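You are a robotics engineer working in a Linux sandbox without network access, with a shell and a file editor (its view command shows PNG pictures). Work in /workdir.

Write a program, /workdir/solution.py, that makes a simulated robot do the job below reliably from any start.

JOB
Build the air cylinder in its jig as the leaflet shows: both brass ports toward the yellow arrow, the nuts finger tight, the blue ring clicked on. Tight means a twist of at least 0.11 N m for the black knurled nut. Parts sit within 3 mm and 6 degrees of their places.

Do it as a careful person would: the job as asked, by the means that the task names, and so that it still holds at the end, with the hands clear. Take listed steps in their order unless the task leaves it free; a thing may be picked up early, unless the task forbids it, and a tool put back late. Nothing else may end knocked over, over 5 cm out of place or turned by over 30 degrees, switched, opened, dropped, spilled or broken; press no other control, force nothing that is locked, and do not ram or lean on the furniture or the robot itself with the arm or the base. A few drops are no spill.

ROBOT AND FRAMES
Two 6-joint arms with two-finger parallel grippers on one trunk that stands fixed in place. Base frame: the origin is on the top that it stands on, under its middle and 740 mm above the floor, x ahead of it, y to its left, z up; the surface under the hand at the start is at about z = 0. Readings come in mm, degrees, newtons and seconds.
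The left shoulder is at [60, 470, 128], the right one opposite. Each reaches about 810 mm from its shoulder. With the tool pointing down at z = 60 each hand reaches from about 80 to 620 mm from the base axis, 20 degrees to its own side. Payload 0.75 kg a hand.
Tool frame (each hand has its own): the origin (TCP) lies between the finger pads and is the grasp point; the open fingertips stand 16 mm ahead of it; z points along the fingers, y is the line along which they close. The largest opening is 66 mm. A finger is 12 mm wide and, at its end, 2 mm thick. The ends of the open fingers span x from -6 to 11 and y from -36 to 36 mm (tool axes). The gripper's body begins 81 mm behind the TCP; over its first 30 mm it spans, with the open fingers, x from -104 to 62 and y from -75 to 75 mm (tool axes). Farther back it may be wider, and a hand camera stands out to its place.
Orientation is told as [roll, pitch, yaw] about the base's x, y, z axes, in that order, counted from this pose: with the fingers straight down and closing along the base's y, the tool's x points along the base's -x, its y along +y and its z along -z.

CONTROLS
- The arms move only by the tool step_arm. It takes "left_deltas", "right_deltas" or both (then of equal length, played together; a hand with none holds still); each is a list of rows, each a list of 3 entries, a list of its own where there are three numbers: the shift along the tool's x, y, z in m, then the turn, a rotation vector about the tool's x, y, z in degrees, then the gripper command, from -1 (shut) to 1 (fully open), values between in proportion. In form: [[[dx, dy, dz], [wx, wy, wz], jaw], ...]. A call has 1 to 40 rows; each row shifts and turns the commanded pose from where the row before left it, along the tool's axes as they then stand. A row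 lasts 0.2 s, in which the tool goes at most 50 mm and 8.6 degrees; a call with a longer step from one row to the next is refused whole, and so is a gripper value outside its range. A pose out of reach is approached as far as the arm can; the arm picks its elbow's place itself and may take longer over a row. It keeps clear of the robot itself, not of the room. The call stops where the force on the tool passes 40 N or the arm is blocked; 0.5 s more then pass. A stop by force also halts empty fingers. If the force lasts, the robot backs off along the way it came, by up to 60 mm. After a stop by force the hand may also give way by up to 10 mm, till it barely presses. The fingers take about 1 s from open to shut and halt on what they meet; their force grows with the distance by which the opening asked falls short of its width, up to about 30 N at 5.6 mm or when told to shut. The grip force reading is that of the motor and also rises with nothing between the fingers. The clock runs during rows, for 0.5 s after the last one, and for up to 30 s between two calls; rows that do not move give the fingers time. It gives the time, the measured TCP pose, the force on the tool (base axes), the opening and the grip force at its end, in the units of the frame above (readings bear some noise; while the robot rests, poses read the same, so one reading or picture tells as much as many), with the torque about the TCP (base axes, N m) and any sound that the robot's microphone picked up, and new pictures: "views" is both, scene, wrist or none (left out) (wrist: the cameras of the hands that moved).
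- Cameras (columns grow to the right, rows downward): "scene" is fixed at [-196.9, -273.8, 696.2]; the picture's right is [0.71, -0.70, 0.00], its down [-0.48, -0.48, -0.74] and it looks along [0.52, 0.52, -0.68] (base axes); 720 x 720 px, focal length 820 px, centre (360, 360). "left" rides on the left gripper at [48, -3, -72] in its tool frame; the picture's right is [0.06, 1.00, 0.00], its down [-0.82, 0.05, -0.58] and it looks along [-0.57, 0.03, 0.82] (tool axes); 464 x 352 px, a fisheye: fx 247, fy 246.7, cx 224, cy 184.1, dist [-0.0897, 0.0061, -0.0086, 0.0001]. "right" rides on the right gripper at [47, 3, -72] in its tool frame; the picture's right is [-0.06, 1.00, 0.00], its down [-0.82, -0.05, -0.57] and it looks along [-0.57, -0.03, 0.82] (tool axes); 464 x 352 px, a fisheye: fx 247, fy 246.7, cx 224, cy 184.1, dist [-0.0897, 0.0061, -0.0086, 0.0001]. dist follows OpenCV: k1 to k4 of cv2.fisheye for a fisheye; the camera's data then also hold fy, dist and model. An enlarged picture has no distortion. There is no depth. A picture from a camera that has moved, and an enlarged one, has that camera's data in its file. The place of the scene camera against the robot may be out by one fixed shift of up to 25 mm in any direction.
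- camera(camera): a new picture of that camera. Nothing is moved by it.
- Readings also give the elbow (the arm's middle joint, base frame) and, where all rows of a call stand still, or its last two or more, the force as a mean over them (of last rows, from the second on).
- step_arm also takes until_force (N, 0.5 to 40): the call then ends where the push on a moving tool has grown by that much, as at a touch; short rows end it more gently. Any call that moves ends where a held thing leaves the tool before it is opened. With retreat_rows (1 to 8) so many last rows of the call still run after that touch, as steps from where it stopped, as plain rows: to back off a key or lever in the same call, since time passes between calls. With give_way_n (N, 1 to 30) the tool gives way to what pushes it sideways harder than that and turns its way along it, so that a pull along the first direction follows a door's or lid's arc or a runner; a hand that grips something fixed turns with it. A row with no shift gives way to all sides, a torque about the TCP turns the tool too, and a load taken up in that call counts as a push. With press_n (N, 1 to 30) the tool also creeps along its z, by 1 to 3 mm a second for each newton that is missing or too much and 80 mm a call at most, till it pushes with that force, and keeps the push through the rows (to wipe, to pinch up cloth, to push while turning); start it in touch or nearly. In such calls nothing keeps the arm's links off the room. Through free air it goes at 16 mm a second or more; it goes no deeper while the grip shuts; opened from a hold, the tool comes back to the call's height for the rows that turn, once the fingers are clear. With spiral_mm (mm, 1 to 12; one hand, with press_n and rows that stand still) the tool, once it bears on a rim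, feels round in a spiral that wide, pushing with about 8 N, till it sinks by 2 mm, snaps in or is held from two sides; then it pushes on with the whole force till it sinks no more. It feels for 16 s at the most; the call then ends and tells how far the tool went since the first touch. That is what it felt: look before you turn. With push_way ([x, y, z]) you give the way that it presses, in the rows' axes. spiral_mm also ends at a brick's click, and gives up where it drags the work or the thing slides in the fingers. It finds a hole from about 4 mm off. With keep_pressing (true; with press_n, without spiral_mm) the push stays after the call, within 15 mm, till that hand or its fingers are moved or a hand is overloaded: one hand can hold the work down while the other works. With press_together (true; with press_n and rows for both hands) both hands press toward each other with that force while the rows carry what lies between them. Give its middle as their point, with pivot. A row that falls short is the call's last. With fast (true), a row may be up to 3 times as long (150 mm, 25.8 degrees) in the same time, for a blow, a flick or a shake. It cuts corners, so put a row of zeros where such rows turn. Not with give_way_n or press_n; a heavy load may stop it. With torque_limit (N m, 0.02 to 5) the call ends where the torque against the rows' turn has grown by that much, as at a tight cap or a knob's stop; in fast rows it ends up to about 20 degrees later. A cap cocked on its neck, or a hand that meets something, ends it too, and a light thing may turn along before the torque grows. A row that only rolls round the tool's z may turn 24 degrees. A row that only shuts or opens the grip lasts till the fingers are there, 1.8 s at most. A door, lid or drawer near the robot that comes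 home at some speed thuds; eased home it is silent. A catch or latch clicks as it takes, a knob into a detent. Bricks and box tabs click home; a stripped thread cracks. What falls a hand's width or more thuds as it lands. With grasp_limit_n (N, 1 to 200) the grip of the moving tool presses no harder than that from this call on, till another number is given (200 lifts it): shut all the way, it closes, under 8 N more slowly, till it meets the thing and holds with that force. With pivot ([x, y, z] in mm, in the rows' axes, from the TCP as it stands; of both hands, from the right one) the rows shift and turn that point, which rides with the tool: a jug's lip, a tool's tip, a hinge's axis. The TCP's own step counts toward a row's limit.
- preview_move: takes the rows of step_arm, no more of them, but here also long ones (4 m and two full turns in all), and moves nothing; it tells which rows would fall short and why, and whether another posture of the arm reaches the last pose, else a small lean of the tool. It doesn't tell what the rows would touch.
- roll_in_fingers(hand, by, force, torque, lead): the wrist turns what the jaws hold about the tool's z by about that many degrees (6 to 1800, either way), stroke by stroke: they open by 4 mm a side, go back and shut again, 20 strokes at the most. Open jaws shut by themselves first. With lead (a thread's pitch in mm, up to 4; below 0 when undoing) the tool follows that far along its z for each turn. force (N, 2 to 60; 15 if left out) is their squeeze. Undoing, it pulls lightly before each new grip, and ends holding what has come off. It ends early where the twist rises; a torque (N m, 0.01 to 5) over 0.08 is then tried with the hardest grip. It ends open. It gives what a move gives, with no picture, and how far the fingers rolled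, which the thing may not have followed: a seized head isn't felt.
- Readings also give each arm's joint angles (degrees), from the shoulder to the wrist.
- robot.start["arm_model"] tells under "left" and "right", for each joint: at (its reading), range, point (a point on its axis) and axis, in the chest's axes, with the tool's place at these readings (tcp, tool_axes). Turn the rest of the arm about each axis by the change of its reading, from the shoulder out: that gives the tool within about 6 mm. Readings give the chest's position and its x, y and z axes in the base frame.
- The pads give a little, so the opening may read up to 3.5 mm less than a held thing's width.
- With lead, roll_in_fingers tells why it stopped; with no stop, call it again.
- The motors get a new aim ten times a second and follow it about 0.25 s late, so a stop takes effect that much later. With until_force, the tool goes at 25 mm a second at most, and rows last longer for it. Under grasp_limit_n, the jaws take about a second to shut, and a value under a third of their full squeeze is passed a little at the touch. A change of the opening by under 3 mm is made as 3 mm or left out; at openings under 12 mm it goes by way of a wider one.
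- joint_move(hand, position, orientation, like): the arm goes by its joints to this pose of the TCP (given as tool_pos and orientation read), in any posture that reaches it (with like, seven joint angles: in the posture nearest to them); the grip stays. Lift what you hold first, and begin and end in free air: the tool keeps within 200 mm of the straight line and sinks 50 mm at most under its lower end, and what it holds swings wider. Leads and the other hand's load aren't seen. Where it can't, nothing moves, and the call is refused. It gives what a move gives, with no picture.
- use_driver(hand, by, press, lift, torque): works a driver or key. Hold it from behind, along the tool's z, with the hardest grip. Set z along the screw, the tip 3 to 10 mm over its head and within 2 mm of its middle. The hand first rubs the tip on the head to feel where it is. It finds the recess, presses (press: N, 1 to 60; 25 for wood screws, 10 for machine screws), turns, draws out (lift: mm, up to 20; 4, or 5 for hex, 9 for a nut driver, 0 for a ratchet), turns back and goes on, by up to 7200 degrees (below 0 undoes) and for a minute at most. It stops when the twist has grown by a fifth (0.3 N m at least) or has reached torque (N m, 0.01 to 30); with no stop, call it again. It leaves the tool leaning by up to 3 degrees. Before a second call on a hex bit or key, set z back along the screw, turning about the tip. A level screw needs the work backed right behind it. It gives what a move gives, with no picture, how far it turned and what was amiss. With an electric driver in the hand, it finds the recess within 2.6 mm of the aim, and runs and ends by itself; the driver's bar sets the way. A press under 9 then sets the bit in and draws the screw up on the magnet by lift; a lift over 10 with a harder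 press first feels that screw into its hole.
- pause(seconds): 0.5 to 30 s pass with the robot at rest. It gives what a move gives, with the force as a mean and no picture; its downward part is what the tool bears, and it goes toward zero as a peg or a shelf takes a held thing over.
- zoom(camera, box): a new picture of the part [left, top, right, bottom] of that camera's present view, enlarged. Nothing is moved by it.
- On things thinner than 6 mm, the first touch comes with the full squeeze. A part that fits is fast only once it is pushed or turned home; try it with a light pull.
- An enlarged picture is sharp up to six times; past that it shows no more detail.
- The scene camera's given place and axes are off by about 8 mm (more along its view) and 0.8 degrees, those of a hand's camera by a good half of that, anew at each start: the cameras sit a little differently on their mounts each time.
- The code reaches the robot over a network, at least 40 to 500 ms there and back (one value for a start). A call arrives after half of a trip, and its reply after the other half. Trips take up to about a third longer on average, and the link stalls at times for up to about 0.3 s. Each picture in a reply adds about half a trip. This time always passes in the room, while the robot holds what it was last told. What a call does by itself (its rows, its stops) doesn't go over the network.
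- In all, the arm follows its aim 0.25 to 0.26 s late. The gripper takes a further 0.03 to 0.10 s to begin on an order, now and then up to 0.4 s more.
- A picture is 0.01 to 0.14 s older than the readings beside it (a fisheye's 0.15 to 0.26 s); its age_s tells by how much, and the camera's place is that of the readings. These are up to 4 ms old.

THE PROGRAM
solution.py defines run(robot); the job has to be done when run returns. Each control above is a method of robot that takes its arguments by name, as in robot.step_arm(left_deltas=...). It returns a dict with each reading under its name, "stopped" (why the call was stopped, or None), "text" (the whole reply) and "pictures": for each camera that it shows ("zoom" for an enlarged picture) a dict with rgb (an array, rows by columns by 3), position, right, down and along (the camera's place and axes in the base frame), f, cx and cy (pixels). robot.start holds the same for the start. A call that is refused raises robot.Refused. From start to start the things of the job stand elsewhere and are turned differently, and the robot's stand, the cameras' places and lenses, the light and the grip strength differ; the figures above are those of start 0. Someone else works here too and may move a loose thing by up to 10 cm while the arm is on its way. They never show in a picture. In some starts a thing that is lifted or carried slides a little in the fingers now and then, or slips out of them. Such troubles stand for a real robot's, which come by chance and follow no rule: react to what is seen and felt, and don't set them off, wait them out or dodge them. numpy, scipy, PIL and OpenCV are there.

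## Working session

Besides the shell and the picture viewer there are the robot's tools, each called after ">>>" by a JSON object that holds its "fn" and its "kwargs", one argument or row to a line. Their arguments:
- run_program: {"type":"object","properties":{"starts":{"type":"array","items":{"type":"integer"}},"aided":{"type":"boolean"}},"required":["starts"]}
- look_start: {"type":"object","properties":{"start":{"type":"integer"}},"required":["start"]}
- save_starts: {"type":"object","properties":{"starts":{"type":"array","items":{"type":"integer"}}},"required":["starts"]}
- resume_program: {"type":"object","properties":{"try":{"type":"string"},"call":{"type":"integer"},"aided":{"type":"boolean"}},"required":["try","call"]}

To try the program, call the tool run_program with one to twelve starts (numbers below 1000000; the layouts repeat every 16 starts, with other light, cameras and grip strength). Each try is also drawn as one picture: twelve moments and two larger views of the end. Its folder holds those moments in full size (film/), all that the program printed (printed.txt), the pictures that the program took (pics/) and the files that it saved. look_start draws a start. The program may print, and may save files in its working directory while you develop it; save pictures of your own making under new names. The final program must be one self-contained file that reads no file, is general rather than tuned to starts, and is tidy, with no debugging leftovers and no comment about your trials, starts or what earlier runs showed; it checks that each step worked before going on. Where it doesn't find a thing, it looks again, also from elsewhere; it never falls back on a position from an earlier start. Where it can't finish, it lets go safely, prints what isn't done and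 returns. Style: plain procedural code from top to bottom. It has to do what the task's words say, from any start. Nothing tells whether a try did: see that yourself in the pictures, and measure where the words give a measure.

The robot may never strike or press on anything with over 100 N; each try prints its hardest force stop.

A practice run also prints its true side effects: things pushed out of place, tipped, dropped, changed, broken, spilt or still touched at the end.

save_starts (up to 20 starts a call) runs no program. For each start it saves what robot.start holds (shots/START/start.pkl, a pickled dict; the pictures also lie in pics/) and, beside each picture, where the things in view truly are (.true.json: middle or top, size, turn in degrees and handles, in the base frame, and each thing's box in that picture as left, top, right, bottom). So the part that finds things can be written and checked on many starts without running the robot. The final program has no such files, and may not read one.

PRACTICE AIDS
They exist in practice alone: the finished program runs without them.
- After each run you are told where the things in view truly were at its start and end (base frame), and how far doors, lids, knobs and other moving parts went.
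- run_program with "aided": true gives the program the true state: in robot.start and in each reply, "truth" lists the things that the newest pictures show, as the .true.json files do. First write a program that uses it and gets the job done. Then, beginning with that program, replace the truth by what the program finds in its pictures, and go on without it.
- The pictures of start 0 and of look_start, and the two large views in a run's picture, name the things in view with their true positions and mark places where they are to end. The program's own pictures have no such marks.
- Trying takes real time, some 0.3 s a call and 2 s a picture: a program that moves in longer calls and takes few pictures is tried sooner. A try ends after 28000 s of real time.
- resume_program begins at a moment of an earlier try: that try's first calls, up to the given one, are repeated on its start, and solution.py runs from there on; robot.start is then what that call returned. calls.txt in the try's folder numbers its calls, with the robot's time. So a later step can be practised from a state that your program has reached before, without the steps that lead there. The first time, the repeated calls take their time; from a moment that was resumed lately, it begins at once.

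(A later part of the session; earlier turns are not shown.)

View /workdir/dev/out.png

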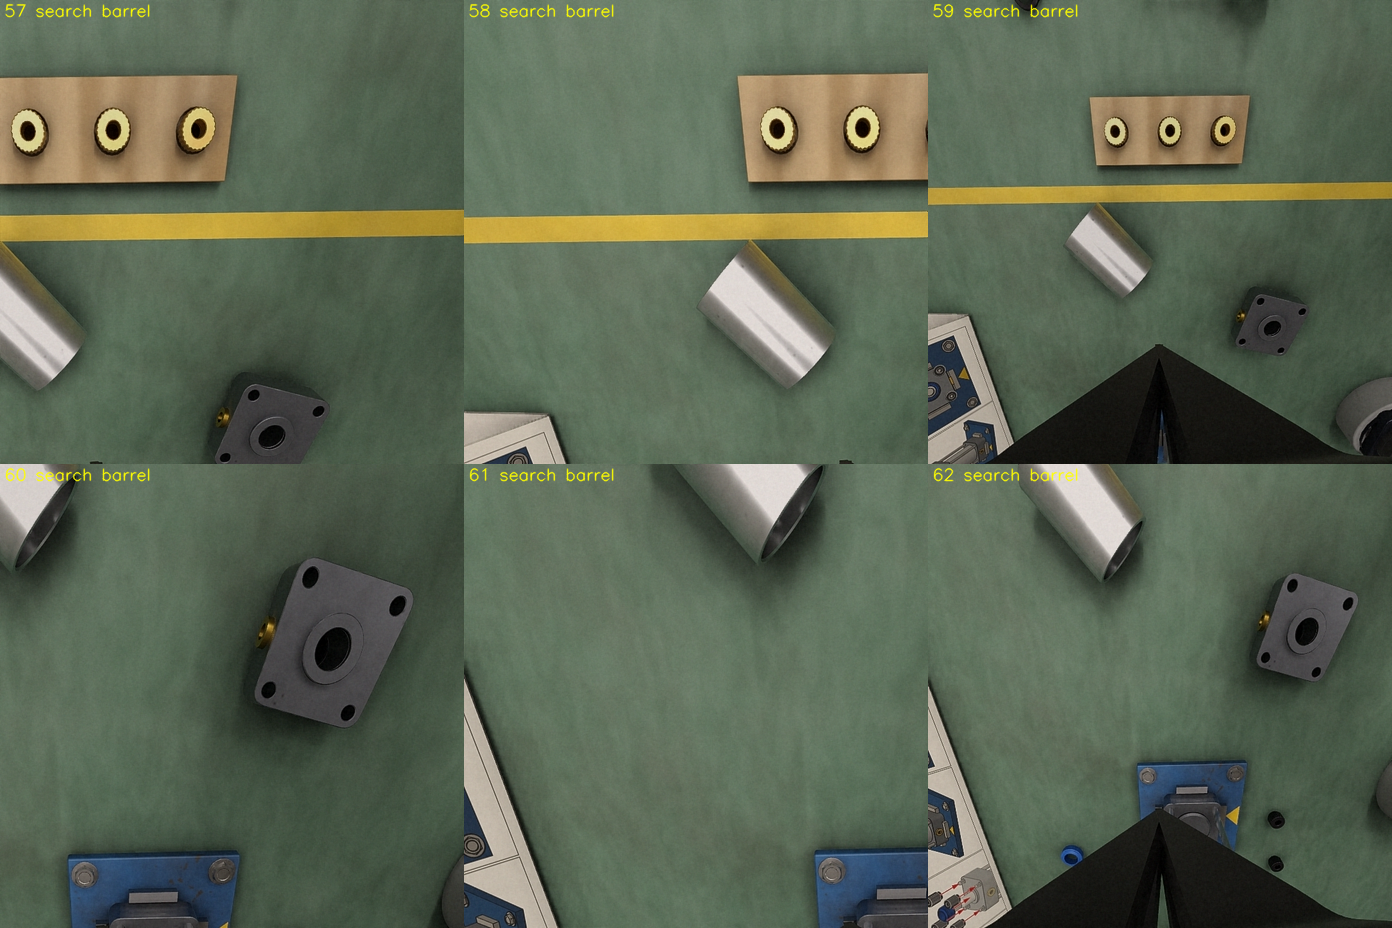

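```bash
cd /workdir && grep -h -B3 -A1 "TROUBLE" runs/0{28,33}_start*/log.txt | cut -c1-260 | head -150
```

```text
[937]   nut drop 1.94
[947]    work 115 0.82 0.81 [ 0.14 -0.31 -0.14] [-0.1  0.2  0.5]
[947]   fitted nut 115 0.08 [-0.05 -0.01  5.32] [-0.  0.  0.] (231, 7, 130, -142, 0) (252, -15, 109, -90, 0)
[947] TROUBLE check nut | the nut is not in its place | call 347
[947]    TRUTH [('cap', 252, -15, 70, -90, 0), ('barrel', 253, -15, 66, -30, 0), ('piston', 254, -15, 101, -23, 0), ('cap', 252, -15, 109, -90, 0), ('nut', 231, 7, 130, -142, 0), ('nut', 390, 200, 8, 4, 0), ('nut', 275, 8, 130, 136, 0), ('nut', 73, -3, 8, 113,
--
[486]    travel right [ 260. -400.  240.] top 221.0 room 24.5 routes 1
[495]    travel left [364. 228.  51.] top 147.0 room 32.3 routes 2
[500]    sight nut 68 0.0 [-8.8  1.2 -2. ] [0. 0. 0.]
[500] TROUBLE pick nut | the nut is not where it was | call 187
[500]    TRUTH [('cap', 202, 35, 70, -90, 0), ('barrel', 204, 36, 66, -42, 0), ('piston', 204, 36, 101, -57, 0), ('cap', 202, 36, 109, -90, 0), ('nut', 338, 288, 8, -171, 0), ('nut', 374, 287, 8, -6, 0), ('nut', 292, 250, 8, -50, 0), ('nut', 321, 328, 8, 63, 0
--
[1331]    settle left 6 [1.29 0.78 4.02] 0.85
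[1331]    in hand nut 112 0.74 0.76 [1.53 0.1  0.54] [-0.1  6.8  0. ] gap 14.8
[1331]    work 112 0.25 0.26 [ 0.03 -0.93  0.11] [-0.1 -0.1  0.4]
[1331] TROUBLE insert nut | the work cannot be made out | call 430
[1331]    TRUTH [('cap', 211, 45, 78, -91, 12), ('barrel', 214, 45, 74, -44, 12), ('piston', 209, 40, 108, -63, 12), ('cap', 206, 39, 116, -91, 12), ('nut', 225, 56, 149, 75, 12), ('nut', 182, 58, 137, -144, 12), ('nut', 225, 13, 137, -21, 12), ('nut', 181, 15
[1337]    travel left [351.  60.  48.] top 213.0 room 28.2 routes 12
[1343]    call left {} F [-1.6, 1.2, 1.3] gap 14.6 [376.5  64.8 132.4] left joints allow a turn about the tool's z of: [80.0, -260.0] | stops so far: 1, the hardest at 49 N | stopped in row 25 (left hand): the force on the tool passed its limit at 49 N (the re
[1343] TROUBLE set down nut | the left hand was stopped in row 25 (left hand): the force on the tool passed its limit at 49 N (the readings are from after the stop); the commanded pose is now the measured one | call 434
[1343]    TRUTH [('cap', 343, 63, 60, -123, 0), ('barrel', 344, 62, 56, -75, 0), ('piston', 343, 62, 91, -97, 0), ('cap', 342, 62, 99, -123, 0), ('nut', 374, 69, 127, 71, 3), ('nut', 337, 92, 120, -175, 0), ('nut', 351, 32, 120, -52, 0), ('nut', 314, 55, 120, 
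[1348]    travel left [351.  60.  48.] top 91.0 room 32.2 routes 1
[1350]    call left {} F [-2.9, 1.7, 3.6] gap 14.6 [382.   60.7 133.2] left joints allow a turn about the tool's z of: [80.0, -260.0] | stops so far: 2, the hardest at 49 N | stopped in row 5 (left hand): the force on the tool passed its limit at 48 N (the rea
[1350] TROUBLE set down nut | the left hand was stopped in row 5 (left hand): the force on the tool passed its limit at 48 N (the readings are from after the stop); the commanded pose is now the measured one | call 438
[1350]    TRUTH [('cap', 346, 61, 61, -125, 2), ('barrel', 347, 60, 57, -77, 2), ('piston', 348, 60, 92, -99, 2), ('cap', 347, 60, 100, -125, 2), ('nut', 380, 65, 127, 74, 3), ('nut', 344, 90, 122, -177, 2), ('nut', 355, 29, 120, -54, 2), ('nut', 319, 53, 122,
[1354]    travel left [350.  60.  48.] top 92.0 room 31.7 routes 1
[1356]    call left {} F [-1.4, 1.7, 5.1] gap 14.2 [384.6  56.9 133.2] left joints allow a turn about the tool's z of: [80.0, -260.0] | stops so far: 3, the hardest at 58 N | stopped in row 5 (left hand): the force on the tool passed its limit at 58 N (the rea
[1356] TROUBLE set down nut | the left hand was stopped in row 5 (left hand): the force on the tool passed its limit at 58 N (the readings are from after the stop); the commanded pose is now the measured one | call 442
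[1356]    TRUTH [('cap', 350, 61, 61, -131, 1), ('barrel', 351, 60, 57, -84, 1), ('piston', 351, 60, 91, -108, 1), ('cap', 350, 61, 100, -131, 1), ('nut', 382, 62, 127, 78, 4), ('nut', 350, 91, 121, 176, 1), ('nut', 354, 29, 120, -60, 1), ('nut', 321, 58, 121,
[1361]    travel left [350.  61.  48.] top 91.0 room 31.3 routes 1
[1362]    call left {} F [-1.9, 2.2, 3.3] gap 14.2 [385.1  56.6 133. ] left joints allow a turn about the tool's z of: [90.0, -260.0] | stops so far: 4, the hardest at 58 N | stopped in row 5 (left hand): the force on the tool passed its limit at 50 N (the rea
[1362] TROUBLE set down nut | the left hand was stopped in row 5 (left hand): the force on the tool passed its limit at 50 N (the readings are from after the stop); the commanded pose is now the measured one | call 446
[1362]    TRUTH [('cap', 351, 61, 60, -133, 0), ('barrel', 351, 60, 56, -85, 0), ('piston', 352, 60, 91, -111, 0), ('cap', 351, 61, 99, -133, 0), ('nut', 383, 61, 127, 81, 4), ('nut', 351, 91, 121, 175, 0), ('nut', 354, 29, 120, -62, 0), ('nut', 321, 59, 121, 
[1367]    travel left [350.  61.  48.] top 92.0 room 31.1 routes 1
[1369]    call left {} F [-1.7, 3.2, 2.9] gap 14.6 [386.1  54.1 133.1] left joints allow a turn about the tool's z of: [90.0, -250.0] | stops so far: 5, the hardest at 58 N | stopped in row 5 (left hand): the force on the tool passed its limit at 53 N (the rea
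[1369] TROUBLE set down nut | the left hand was stopped in row 5 (left hand): the force on the tool passed its limit at 53 N (the readings are from after the stop); the commanded pose is now the measured one | call 450
[1369]    TRUTH [('cap', 352, 60, 60, -135, 0), ('barrel', 353, 59, 56, -87, 0), ('piston', 353, 59, 91, -117, 0), ('cap', 352, 60, 99, -135, 0), ('nut', 384, 59, 128, 85, 6), ('nut', 353, 90, 121, 173, 0), ('nut', 354, 28, 120, -64, 0), ('nut', 322, 59, 121, 
[1373]    travel left [350.  61.  48.] top 91.0 room 31.0 routes 1
[1375]    call left {} F [-1.6, 1.4, 3.5] gap 14.6 [387.   53.6 133.2] left joints allow a turn about the tool's z of: [90.0, -250.0] | stops so far: 6, the hardest at 58 N | stopped in row 5 (left hand): the force on the tool passed its limit at 50 N (the rea
[1375] TROUBLE set down nut | the left hand was stopped in row 5 (left hand): the force on the tool passed its limit at 50 N (the readings are from after the stop); the commanded pose is now the measured one | call 454
[1375]    TRUTH [('cap', 353, 60, 60, -135, 0), ('barrel', 354, 59, 56, -87, 0), ('piston', 354, 59, 91, -117, 1), ('cap', 353, 60, 99, -135, 0), ('nut', 385, 59, 128, 87, 5), ('nut', 354, 90, 121, 172, 0), ('nut', 354, 28, 120, -64, 0), ('nut', 323, 59, 120, 
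[1379]    travel left [350.  61.  48.] top 92.0 room 31.1 routes 1
[1381]    call left {} F [-1.7, 1.7, 3.8] gap 14.4 [387.8  52.8 133.5] left joints allow a turn about the tool's z of: [90.0, -250.0] | stops so far: 7, the hardest at 58 N | stopped in row 5 (left hand): the force on the tool passed its limit at 54 N (the rea
[1381] TROUBLE set down nut | the left hand was stopped in row 5 (left hand): the force on the tool passed its limit at 54 N (the readings are from after the stop); the commanded pose is now the measured one | call 458
[1381]    TRUTH [('cap', 353, 60, 60, -135, 1), ('barrel', 354, 58, 56, -87, 1), ('piston', 354, 58, 91, -116, 2), ('cap', 353, 59, 99, -135, 1), ('nut', 386, 58, 128, 89, 5), ('nut', 355, 89, 121, 173, 1), ('nut', 355, 27, 120, -64, 1), ('nut', 324, 58, 121, 
--
[1914]   held ring 116.0 [ 0.11 -0.51  1.43] [-0.6 -0.  -1. ] Fz 8.9
[1921]    work 136 0.68 0.69 [-0.09 -0.35 -0.65] [ 0.  -0.   0.1]
[1921]   fitted ring 136 0.92 [0.08 0.09 3.75] [-0.  0. -0.] (253, 35, 131, -51, 0) (252, 35, 109, -91, 0)
[1923] TROUBLE click | the right hand cannot reach that far | call 750
[1923]    TRUTH [('cap', 251, 35, 70, -91, 0), ('barrel', 253, 35, 66, -10, 0), ('piston', 253, 35, 101, 32, 0), ('cap', 252, 35, 109, -91, 0), ('nut', 275, 56, 130, 155, 0), ('nut', 274, 12, 130, 80, 0), ('nut', 230, 13, 130, -169, 0), ('nut', 231, 57, 130, 6
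[1931] TROUBLE click | the right hand cannot reach that far | call 755
[1931]    TRUTH [('cap', 251, 35, 70, -91, 0), ('barrel', 253, 35, 66, -10, 0), ('piston', 253, 35, 101, 32, 0), ('cap', 252, 35, 109, -91, 0), ('nut', 275, 56, 130, 155, 0), ('nut', 274, 12, 130, 80, 0), ('nut', 230, 13, 130, -169, 0), ('nut', 231, 57, 130, 6
[1940] TROUBLE click | the right hand cannot reach that far | call 760
[1940]    TRUTH [('cap', 251, 35, 70, -91, 0), ('barrel', 253, 35, 66, -10, 0), ('piston', 253, 35, 101, 32, 0), ('cap', 252, 35, 109, -91, 0), ('nut', 275, 56, 130, 155, 0), ('nut', 274, 12, 130, 80, 0), ('nut', 230, 13, 130, -169, 0), ('nut', 231, 57, 130, 6
[1948] TROUBLE click | the right hand cannot reach that far | call 765
[1948]    TRUTH [('cap', 251, 35, 70, -91, 0), ('barrel', 253, 35, 66, -10, 0), ('piston', 253, 35, 101, 32, 0), ('cap', 252, 35, 109, -91, 0), ('nut', 275, 56, 130, 155, 0), ('nut', 274, 12, 130, 80, 0), ('nut', 230, 13, 130, -169, 0), ('nut', 231, 57, 130, 6
[1957] TROUBLE click | the right hand cannot reach that far | call 770
[1957]    TRUTH [('cap', 251, 35, 70, -91, 0), ('barrel', 253, 35, 66, -10, 0), ('piston', 253, 35, 101, 32, 0), ('cap', 252, 35, 109, -91, 0), ('nut', 275, 56, 130, 155, 0), ('nut', 274, 12, 130, 80, 0), ('nut', 230, 13, 130, -169, 0), ('nut', 231, 57, 130, 6
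[1964]    travel left [280. 430. 240.] top 220.0 room 89.1 routes 1
[1968] TROUBLE click | the right hand cannot reach that far | call 776
[1968]    TRUTH [('cap', 251, 35, 70, -91, 0), ('barrel', 253, 35, 66, -10, 0), ('piston', 253, 35, 101, 32, 0), ('cap', 252, 35, 109, -91, 0), ('nut', 275, 56, 130, 155, 0), ('nut', 274, 12, 130, 80, 0), ('nut', 230, 13, 130, -169, 0), ('nut', 231, 57, 130, 6
[1976] TROUBLE click | the right hand cannot reach that far | call 781
[1976]    TRUTH [('cap', 251, 35, 70, -91, 0), ('barrel', 253, 35, 66, -10, 0), ('piston', 253, 35, 101, 32, 0), ('cap', 252, 35, 109, -91, 0), ('nut', 275, 56, 130, 155, 0), ('nut', 274, 12, 130, 80, 0), ('nut', 230, 13, 130, -169, 0), ('nut', 231, 57, 130, 6
[1985] TROUBLE click | the right hand cannot reach that far | call 786
[1985]    TRUTH [('cap', 251, 35, 70, -91, 0), ('barrel', 253, 35, 66, -10, 0), ('piston', 253, 35, 101, 32, 0), ('cap', 252, 35, 109, -91, 0), ('nut', 275, 56, 130, 155, 0), ('nut', 274, 12, 130, 80, 0), ('nut', 230, 13, 130, -169, 0), ('nut', 231, 57, 130, 6
--
[840]   nut drop 1.72
[850]    work 88 0.62 0.64 [-0.01 -0.54 -0.76] [0.  0.1 1.3]
[850]   fitted nut 88 0.32 [0.05 0.01 6.48] [-0.   0.1  0. ] (275, 13, 136, -106, 0) (251, 35, 109, -89, 0)
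[850] TROUBLE check nut | the nut is not in its place | call 310
[850]    TRUTH [('cap', 251, 35, 70, -89, 0), ('barrel', 253, 35, 66, -118, 0), ('piston', 252, 35, 101, -165, 0), ('cap', 251, 35, 109, -89, 0), ('nut', 275, 13, 136, -106, 0), ('nut', 143, 356, 8, 26, 0), ('nut', 366, 267, 8, 69, 0), ('nut', 230, 56, 130, 21
--
[902]    hunt nut [279. 249.] merit 0.26 share [0. 0.]
[902]    hunt nut [ 255. -279.] merit 0.2 share [0. 0.]
[902] found [] lost ['nut']
[902] TROUBLE search nut | the nut is nowhere to be seen | call 349
[902]    TRUTH [('cap', 251, 35, 70, -89, 0), ('barrel', 253, 35, 66, -118, 0), ('piston', 252, 35, 101, -165, 0), ('cap', 251, 35, 109, -89, 0), ('nut', 275, 13, 136, -106, 0), ('nut', 143, 356, 8, 26, 0), ('nut', 366, 267, 8, 69, 0), ('nut', 230, 56, 130, 21
--
[962] plan nut left lean 0 yaw -136
[973]    travel left [156. 352.  51.] top 144.0 room 27.8 routes 7
[977]    call left {} F [-1.8, 1.7, -0.6] gap 27.4 [168.7 355.6 140.1] left joints allow a turn about the tool's z of: [210.0, -130.0] | the left upper arm leant on something, up to 35 N | hardest press of base, trunk or arm so far: 34 N | stops so far: 1 | st
[977] TROUBLE pick nut | the left hand was stopped in row 18 (left hand): the arm was blocked (upper arm on something outside); the commanded pose is now the measured one | call 390
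[977]    TRUTH [('cap', 251, 35, 70, -89, 0), ('barrel', 253, 35, 66, -118, 0), ('piston', 252, 35, 101, -165, 0), ('cap', 251, 35, 109, -89, 0), ('nut', 275, 13, 136, -106, 0), ('nut', 143, 356, 8, 26, 0), ('nut', 366, 267, 8, 69, 0), ('nut', 230, 56, 130, 21
[985] plan nut left lean 0 yaw -136
[986]    travel left [156. 352.  51.] top 141.0 room 27.8 routes 7
[988]    call left {} F [2.0, -1.4, -0.7] gap 27.4 [169.8 352.6 140.4] left joints allow a turn about the tool's z of: [220.0, -130.0] | the left upper arm leant on something, up to 47 N | hardest press of base, trunk or arm so far: 47 N | stops so far: 2 | st
[988] TROUBLE pick nut | the left hand was stopped in row 4 (left hand): the arm was blocked (upper arm on something outside); the commanded pose is now the measured one | call 396
[988]    TRUTH [('cap', 251, 35, 70, -89, 0), ('barrel', 253, 35, 66, -118, 0), ('piston', 252, 35, 101, -165, 0), ('cap', 251, 35, 109, -89, 0), ('nut', 275, 13, 136, -106, 0), ('nut', 143, 356, 8, 26, 0), ('nut', 366, 267, 8, 69, 0), ('nut', 230, 56, 130, 21
[995] plan nut left lean 0 yaw -136
[996]    travel left [156. 352.  51.] top 141.0 room 27.8 routes 7
[998]    call left {} F [-0.2, -0.2, -0.4] gap 27.4 [175.7 354.3 140.4] left joints allow a turn about the tool's z of: [220.0, -130.0] | the left upper arm leant on something, up to 54 N | hardest press of base, trunk or arm so far: 54 N | stops so far: 3 | s
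[998] TROUBLE pick nut | the left hand was stopped in row 4 (left hand): the arm was blocked (upper arm on something outside); the commanded pose is now the measured one | call 402
[998]    TRUTH [('cap', 251, 35, 70, -89, 0), ('barrel', 253, 35, 66, -118, 0), ('piston', 252, 35, 101, -165, 0), ('cap', 251, 35, 109, -89, 0), ('nut', 275, 13, 136, -106, 0), ('nut', 143, 356, 8, 26, 0), ('nut', 366, 267, 8, 69, 0), ('nut', 230, 56, 130, 21
[1006] plan nut left lean 0 yaw -136
[1007]    travel left [156. 352.  51.] top 141.0 room 27.6 routes 7
[1009]    call left {} F [0.1, -0.7, 0.2] gap 27.4 [167.8 348.9 140.6] left joints allow a turn about the tool's z of: [220.0, -120.0] | the left upper arm leant on something, up to 47 N | hardest press of base, trunk or arm so far: 54 N | stops so far: 4 | st
[1009] TROUBLE pick nut | the left hand was stopped in row 4 (left hand): the arm was blocked (upper arm on something outside); the commanded pose is now the measured one | call 408
[1009]    TRUTH [('cap', 251, 35, 70, -89, 0), ('barrel', 253, 35, 66, -118, 0), ('piston', 252, 35, 101, -165, 0), ('cap', 251, 35, 109, -89, 0), ('nut', 275, 13, 136, -106, 0), ('nut', 143, 356, 8, 26, 0), ('nut', 366, 267, 8, 69, 0), ('nut', 230, 56, 130, 2
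[1016] plan nut left lean 0 yaw -136
[1018]    travel left [156. 352.  51.] top 141.0 room 27.1 routes 7
[1020]    call left {} F [3.5, -1.6, -0.8] gap 27.4 [161.3 351.1 135.6] left joints allow a turn about the tool's z of: [220.0, -120.0] | the left upper arm leant on something, up to 47 N | hardest press of base, trunk or arm so far: 54 N | stops so far: 5 | s
[1020] TROUBLE pick nut | the left hand was stopped in row 4 (left hand): the arm was blocked (upper arm on something outside); the commanded pose is now the measured one | call 414
[1020]    TRUTH [('cap', 251, 35, 70, -89, 0), ('barrel', 253, 35, 66, -118, 0), ('piston', 252, 35, 101, -165, 0), ('cap', 251, 35, 109, -89, 0), ('nut', 275, 13, 136, -106, 0), ('nut', 143, 356, 8, 26, 0), ('nut', 366, 267, 8, 69, 0), ('nut', 230, 56, 130, 2
[1027] plan nut left lean 0 yaw -136
[1028]    travel left [156. 352.  51.] top 141.0 room 27.7 routes 7
[1030]    call left {} F [0.7, 0.2, -0.2] gap 27.4 [167.5 348.5 139.4] left joints allow a turn about the tool's z of: [220.0, -120.0] | the left upper arm leant on something, up to 47 N | hardest press of base, trunk or arm so far: 54 N | stops so far: 6 | st
[1030] TROUBLE pick nut | the left hand was stopped in row 4 (left hand): the arm was blocked (upper arm on something outside); the commanded pose is now the measured one | call 420
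[1030]    TRUTH [('cap', 251, 35, 70, -89, 0), ('barrel', 253, 35, 66, -118, 0), ('piston', 252, 35, 101, -165, 0), ('cap', 251, 35, 109, -89, 0), ('nut', 275, 13, 136, -106, 0), ('nut', 143, 356, 8, 26, 0), ('nut', 366, 267, 8, 69, 0), ('nut', 230, 56, 130, 2
--
[561]    settle left 5 [-0.9  -1.04  0.3 ] 0.42
[585]    work 78 0.23 0.78 [-1.94 -2.04 -0.18] [-0.  -0.1  2.1]
[585]   fitted nut 78 0.41 [0.1  0.18 4.91] [-0.1  0.  -0. ] (276, 13, 134, -17, 0) (252, 34, 109, -90, 0)
[585] TROUBLE run down | the nut is not in its place | call 244
[585]    TRUTH [('cap', 252, 35, 70, -90, 0), ('barrel', 253, 34, 66, 57, 0), ('piston', 253, 34, 101, 28, 0), ('cap', 252, 34, 109, -90, 0), ('nut', 108, 30, 8, -127, 0), ('nut', 276, 13, 134, -17, 0), ('nut', 269, 176, 8, -2, 0), ('nut', 347, 288, 8, 36, 0),
--
[631]    hunt nut [264. 306.] merit 0.24 share [0. 0.]
[631]    hunt nut [ 255. -273.] merit 0.21 share [0. 0.]
[631] found [] lost ['nut']
[631] TROUBLE search nut | the nut is nowhere to be seen | call 283
[631]    TRUTH [('cap', 252, 35, 70, -90, 0), ('barrel', 253, 34, 66, 57, 0), ('piston', 253, 34, 101, 28, 0), ('cap', 252, 34, 109, -90, 0), ('nut', 108, 30, 8, -127, 0), ('nut', 276, 13, 134, -17, 0), ('nut', 269, 176, 8, -2, 0), ('nut', 347, 288, 8, 36, 0),
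--
[684]    hunt nut [267. 261.] merit 0.21 share [0. 0.]
[684]    hunt nut [ 255. -270.] merit 0.2 share [0. 0.]
[684] found [] lost ['nut']
[684] TROUBLE search nut | the nut is nowhere to be seen | call 322
[684]    TRUTH [('cap', 252, 35, 70, -90, 0), ('barrel', 253, 34, 66, 57, 0), ('piston', 253, 34, 101, 28, 0), ('cap', 252, 34, 109, -90, 0), ('nut', 108, 30, 8, -127, 0), ('nut', 276, 13, 134, -17, 0), ('nut', 269, 176, 8, -2, 0), ('nut', 347, 288, 8, 36, 0),
--
[737]    hunt nut [264. 258.] merit 0.21 share [0. 0.]
[737]    hunt nut [222. 258.] merit 0.2 share [0. 0.]
[737] found [] lost ['nut']
[737] TROUBLE search nut | the nut is nowhere to be seen | call 361
[737]    TRUTH [('cap', 252, 35, 70, -90, 0), ('barrel', 253, 34, 66, 57, 0), ('piston', 253, 34, 101, 28, 0), ('cap', 252, 34, 109, -90, 0), ('nut', 108, 30, 8, -127, 0), ('nut', 276, 13, 134, -17, 0), ('nut', 269, 176, 8, -2, 0), ('nut', 347, 288, 8, 36, 0),
--
[791]    hunt nut [114.  24.] merit 0.18 share [0.44]
[791]    hunt nut [264. 306.] merit 0.17 share [0. 0.]
[791] found [] lost ['nut']
[791] TROUBLE search nut | the nut is nowhere to be seen | call 400
[791]    TRUTH [('cap', 252, 35, 70, -90, 0), ('barrel', 253, 34, 66, 57, 0), ('piston', 253, 34, 101, 28, 0), ('cap', 252, 34, 109, -90, 0), ('nut', 108, 30, 8, -127, 0), ('nut', 276, 13, 134, -17, 0), ('nut', 269, 176, 8, -2, 0), ('nut', 347, 288, 8, 36, 0),
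--
[844]    hunt nut [264. 303.] merit 0.23 share [0. 0.]
[844]    hunt nut [ 255. -273.] merit 0.21 share [0. 0.]
[844] found [] lost ['nut']
[844] TROUBLE search nut | the nut is nowhere to be seen | call 439
[844]    TRUTH [('cap', 252, 35, 70, -90, 0), ('barrel', 253, 34, 66, 57, 0), ('piston', 253, 34, 101, 28, 0), ('cap', 252, 34, 109, -90, 0), ('nut', 108, 30, 8, -127, 0), ('nut', 276, 13, 134, -17, 0), ('nut', 269, 176, 8, -2, 0), ('nut', 347, 288, 8, 36, 0),
--
[897]    hunt nut [225. 303.] merit 0.21 share [0. 0.]
[897]    hunt nut [ 492. -315.] merit 0.2 share [0. 0.]
[897] found [] lost ['nut']
[897] TROUBLE search nut | the nut is nowhere to be seen | call 478
```

```bash
cd /workdir && for f in runs/033_start*/log.txt; do grep -h -B3 "TROUBLE" $f | grep -v "TRUTH\|hunt\|found\|^--" | cut -c1-200 | sed "s#^#$(basename $(dirname $f) | cut -c5-) #" | grep -v nowhere | head -14; done | head -60
```

```text
start22 [244]    settle right 4 [-0.72 -0.44 -0.33]
start22 [246] picked barrel gap 44.9 in hand [-1.   0.  -0.1] grip 32.6
start22 [249]    call right {} F [-1.0, -1.0, -0.1] gap 0.0 [ 361.8 -140.2   83.8] right joints allow a turn about the tool's z of: [170.0, -170.0] | stopped in row 8 (right hand): the held thing left the too
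start22 [249] TROUBLE pick barrel | the right hand was stopped in row 8 (right hand): the held thing left the tool; the commanded pose is now the measured one | call 101
start22 [1035] picked nut gap 14.9 in hand [-0.4  0.   0. ] grip 32.8
start22 [1038]    travel left [228.   5. 164.] top 207.0 room 28.1 routes 12
start22 [1042]    call left {} F [-0.4, -0.4, -2.4] gap 0.0 [270.6 151.7 205. ] left joints allow a turn about the tool's z of: [170.0, -170.0] | heard: thud | stopped in row 15 (left hand): the held thing le
start22 [1042] TROUBLE insert nut | the left hand was stopped in row 15 (left hand): the held thing left the tool; the commanded pose is now the measured one | call 369
start27 [167] picked end cap gap 49.1 in hand [-1.2  0.  -0.7] grip 32.4
start27 [170]    travel right [240.  34. 104.] top 119.0 room 30.9 routes 3
start27 [172]    call right {} F [3.6, 4.0, 1.9] gap 0.0 [356.6 -40.1 120. ] right joints allow a turn about the tool's z of: [130.0, -210.0] | stopped in row 6 (right hand): the held thing left the tool; the
start27 [172] TROUBLE insert end cap | the right hand was stopped in row 6 (right hand): the held thing left the tool; the commanded pose is now the measured one | call 76
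start27 [262] picked barrel gap 45.0 in hand [-0.6  0.   0.4] grip 32.9
start27 [265]    travel right [261.  34. 210.] top 221.0 room 28.4 routes 10
start27 [268]    call right {} F [0.1, 0.6, -1.7] gap 0.0 [ 296.6 -157.5  143.8] right joints allow a turn about the tool's z of: [180.0, -160.0] | stopped in row 5 (right hand): the held thing left the tool;
start27 [268] TROUBLE insert barrel | the right hand was stopped in row 5 (right hand): the held thing left the tool; the commanded pose is now the measured one | call 122
start30 [807] plan nut left lean 0 yaw -135
start30 [809]    travel left [137. 111.  51.] top 201.0 room 23.9 routes 11
start30 [816]    sight nut 87 0.29 [11.4 -9.8  4.7] [ 0. -0.  0.]
start30 [816] TROUBLE pick nut | the nut is not where it was | call 273
start31 [487]    travel right [ 260. -400.  240.] top 219.0 room 30.2 routes 2
start31 [495]    travel left [223. 193.  51.] top 147.0 room 33.5 routes 2
start31 [500]    sight nut 71 0.04 [-5.3 -9.8 -0.1] [-0.  0. -0.]
start31 [500] TROUBLE pick nut | the nut is not where it was | call 206
start34 [217] picked end cap gap 49.1 in hand [0.3 0.  0.5] grip 32.6
start34 [220]    travel left [241.  81. 105.] top 137.0 room 28.8 routes 4
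start34 [224]    call left {} F [-0.1, 1.0, -0.4] gap 0.0 [301.8 136.4 138.4] left joints allow a turn about the tool's z of: [210.0, -130.0] | stopped in row 12 (left hand): the held thing left the tool; the
start34 [224] TROUBLE insert end cap | the left hand was stopped in row 12 (left hand): the held thing left the tool; the commanded pose is now the measured one | call 101
start34 [900] picked nut gap 14.8 in hand [0.1 0.  1.1] grip 33.1
start34 [903]    travel left [237.  57. 165.] top 209.0 room 29.0 routes 12
start34 [911]    call left {} F [-1.2, 1.7, -0.9] gap 0.0 [330.7 190.4 211.2] left joints allow a turn about the tool's z of: [140.0, -200.0] | heard: thud | stopped in row 28 (left hand): the held thing left
start34 [911] TROUBLE insert nut | the left hand was stopped in row 28 (left hand): the held thing left the tool; the commanded pose is now the measured one | call 336
start36 [885] plan nut left lean 0 yaw -135
start36 [887]    travel left [346. 286.  51.] top 201.0 room 23.7 routes 11
start36 [894]    sight nut 107 0.04 [ -2.  -10.5   3.8] [-0.  0.  0.]
start36 [894] TROUBLE pick nut | the nut is not where it was | call 302
start39 [418] picked front cap gap 57.5 in hand [-1.3  0.  -0.7] grip 33.0
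start39 [421]    travel left [245.  36. 202.] top 209.0 room 28.3 routes 12
start39 [424]    call left {} F [1.9, -1.6, 0.8] gap 0.0 [ 264.  -122.4  104.7] left joints allow a turn about the tool's z of: [190.0, -150.0] | stopped in row 5 (left hand): the held thing left the tool; th
start39 [424] TROUBLE insert front cap | the left hand was stopped in row 5 (left hand): the held thing left the tool; the commanded pose is now the measured one | call 182
```

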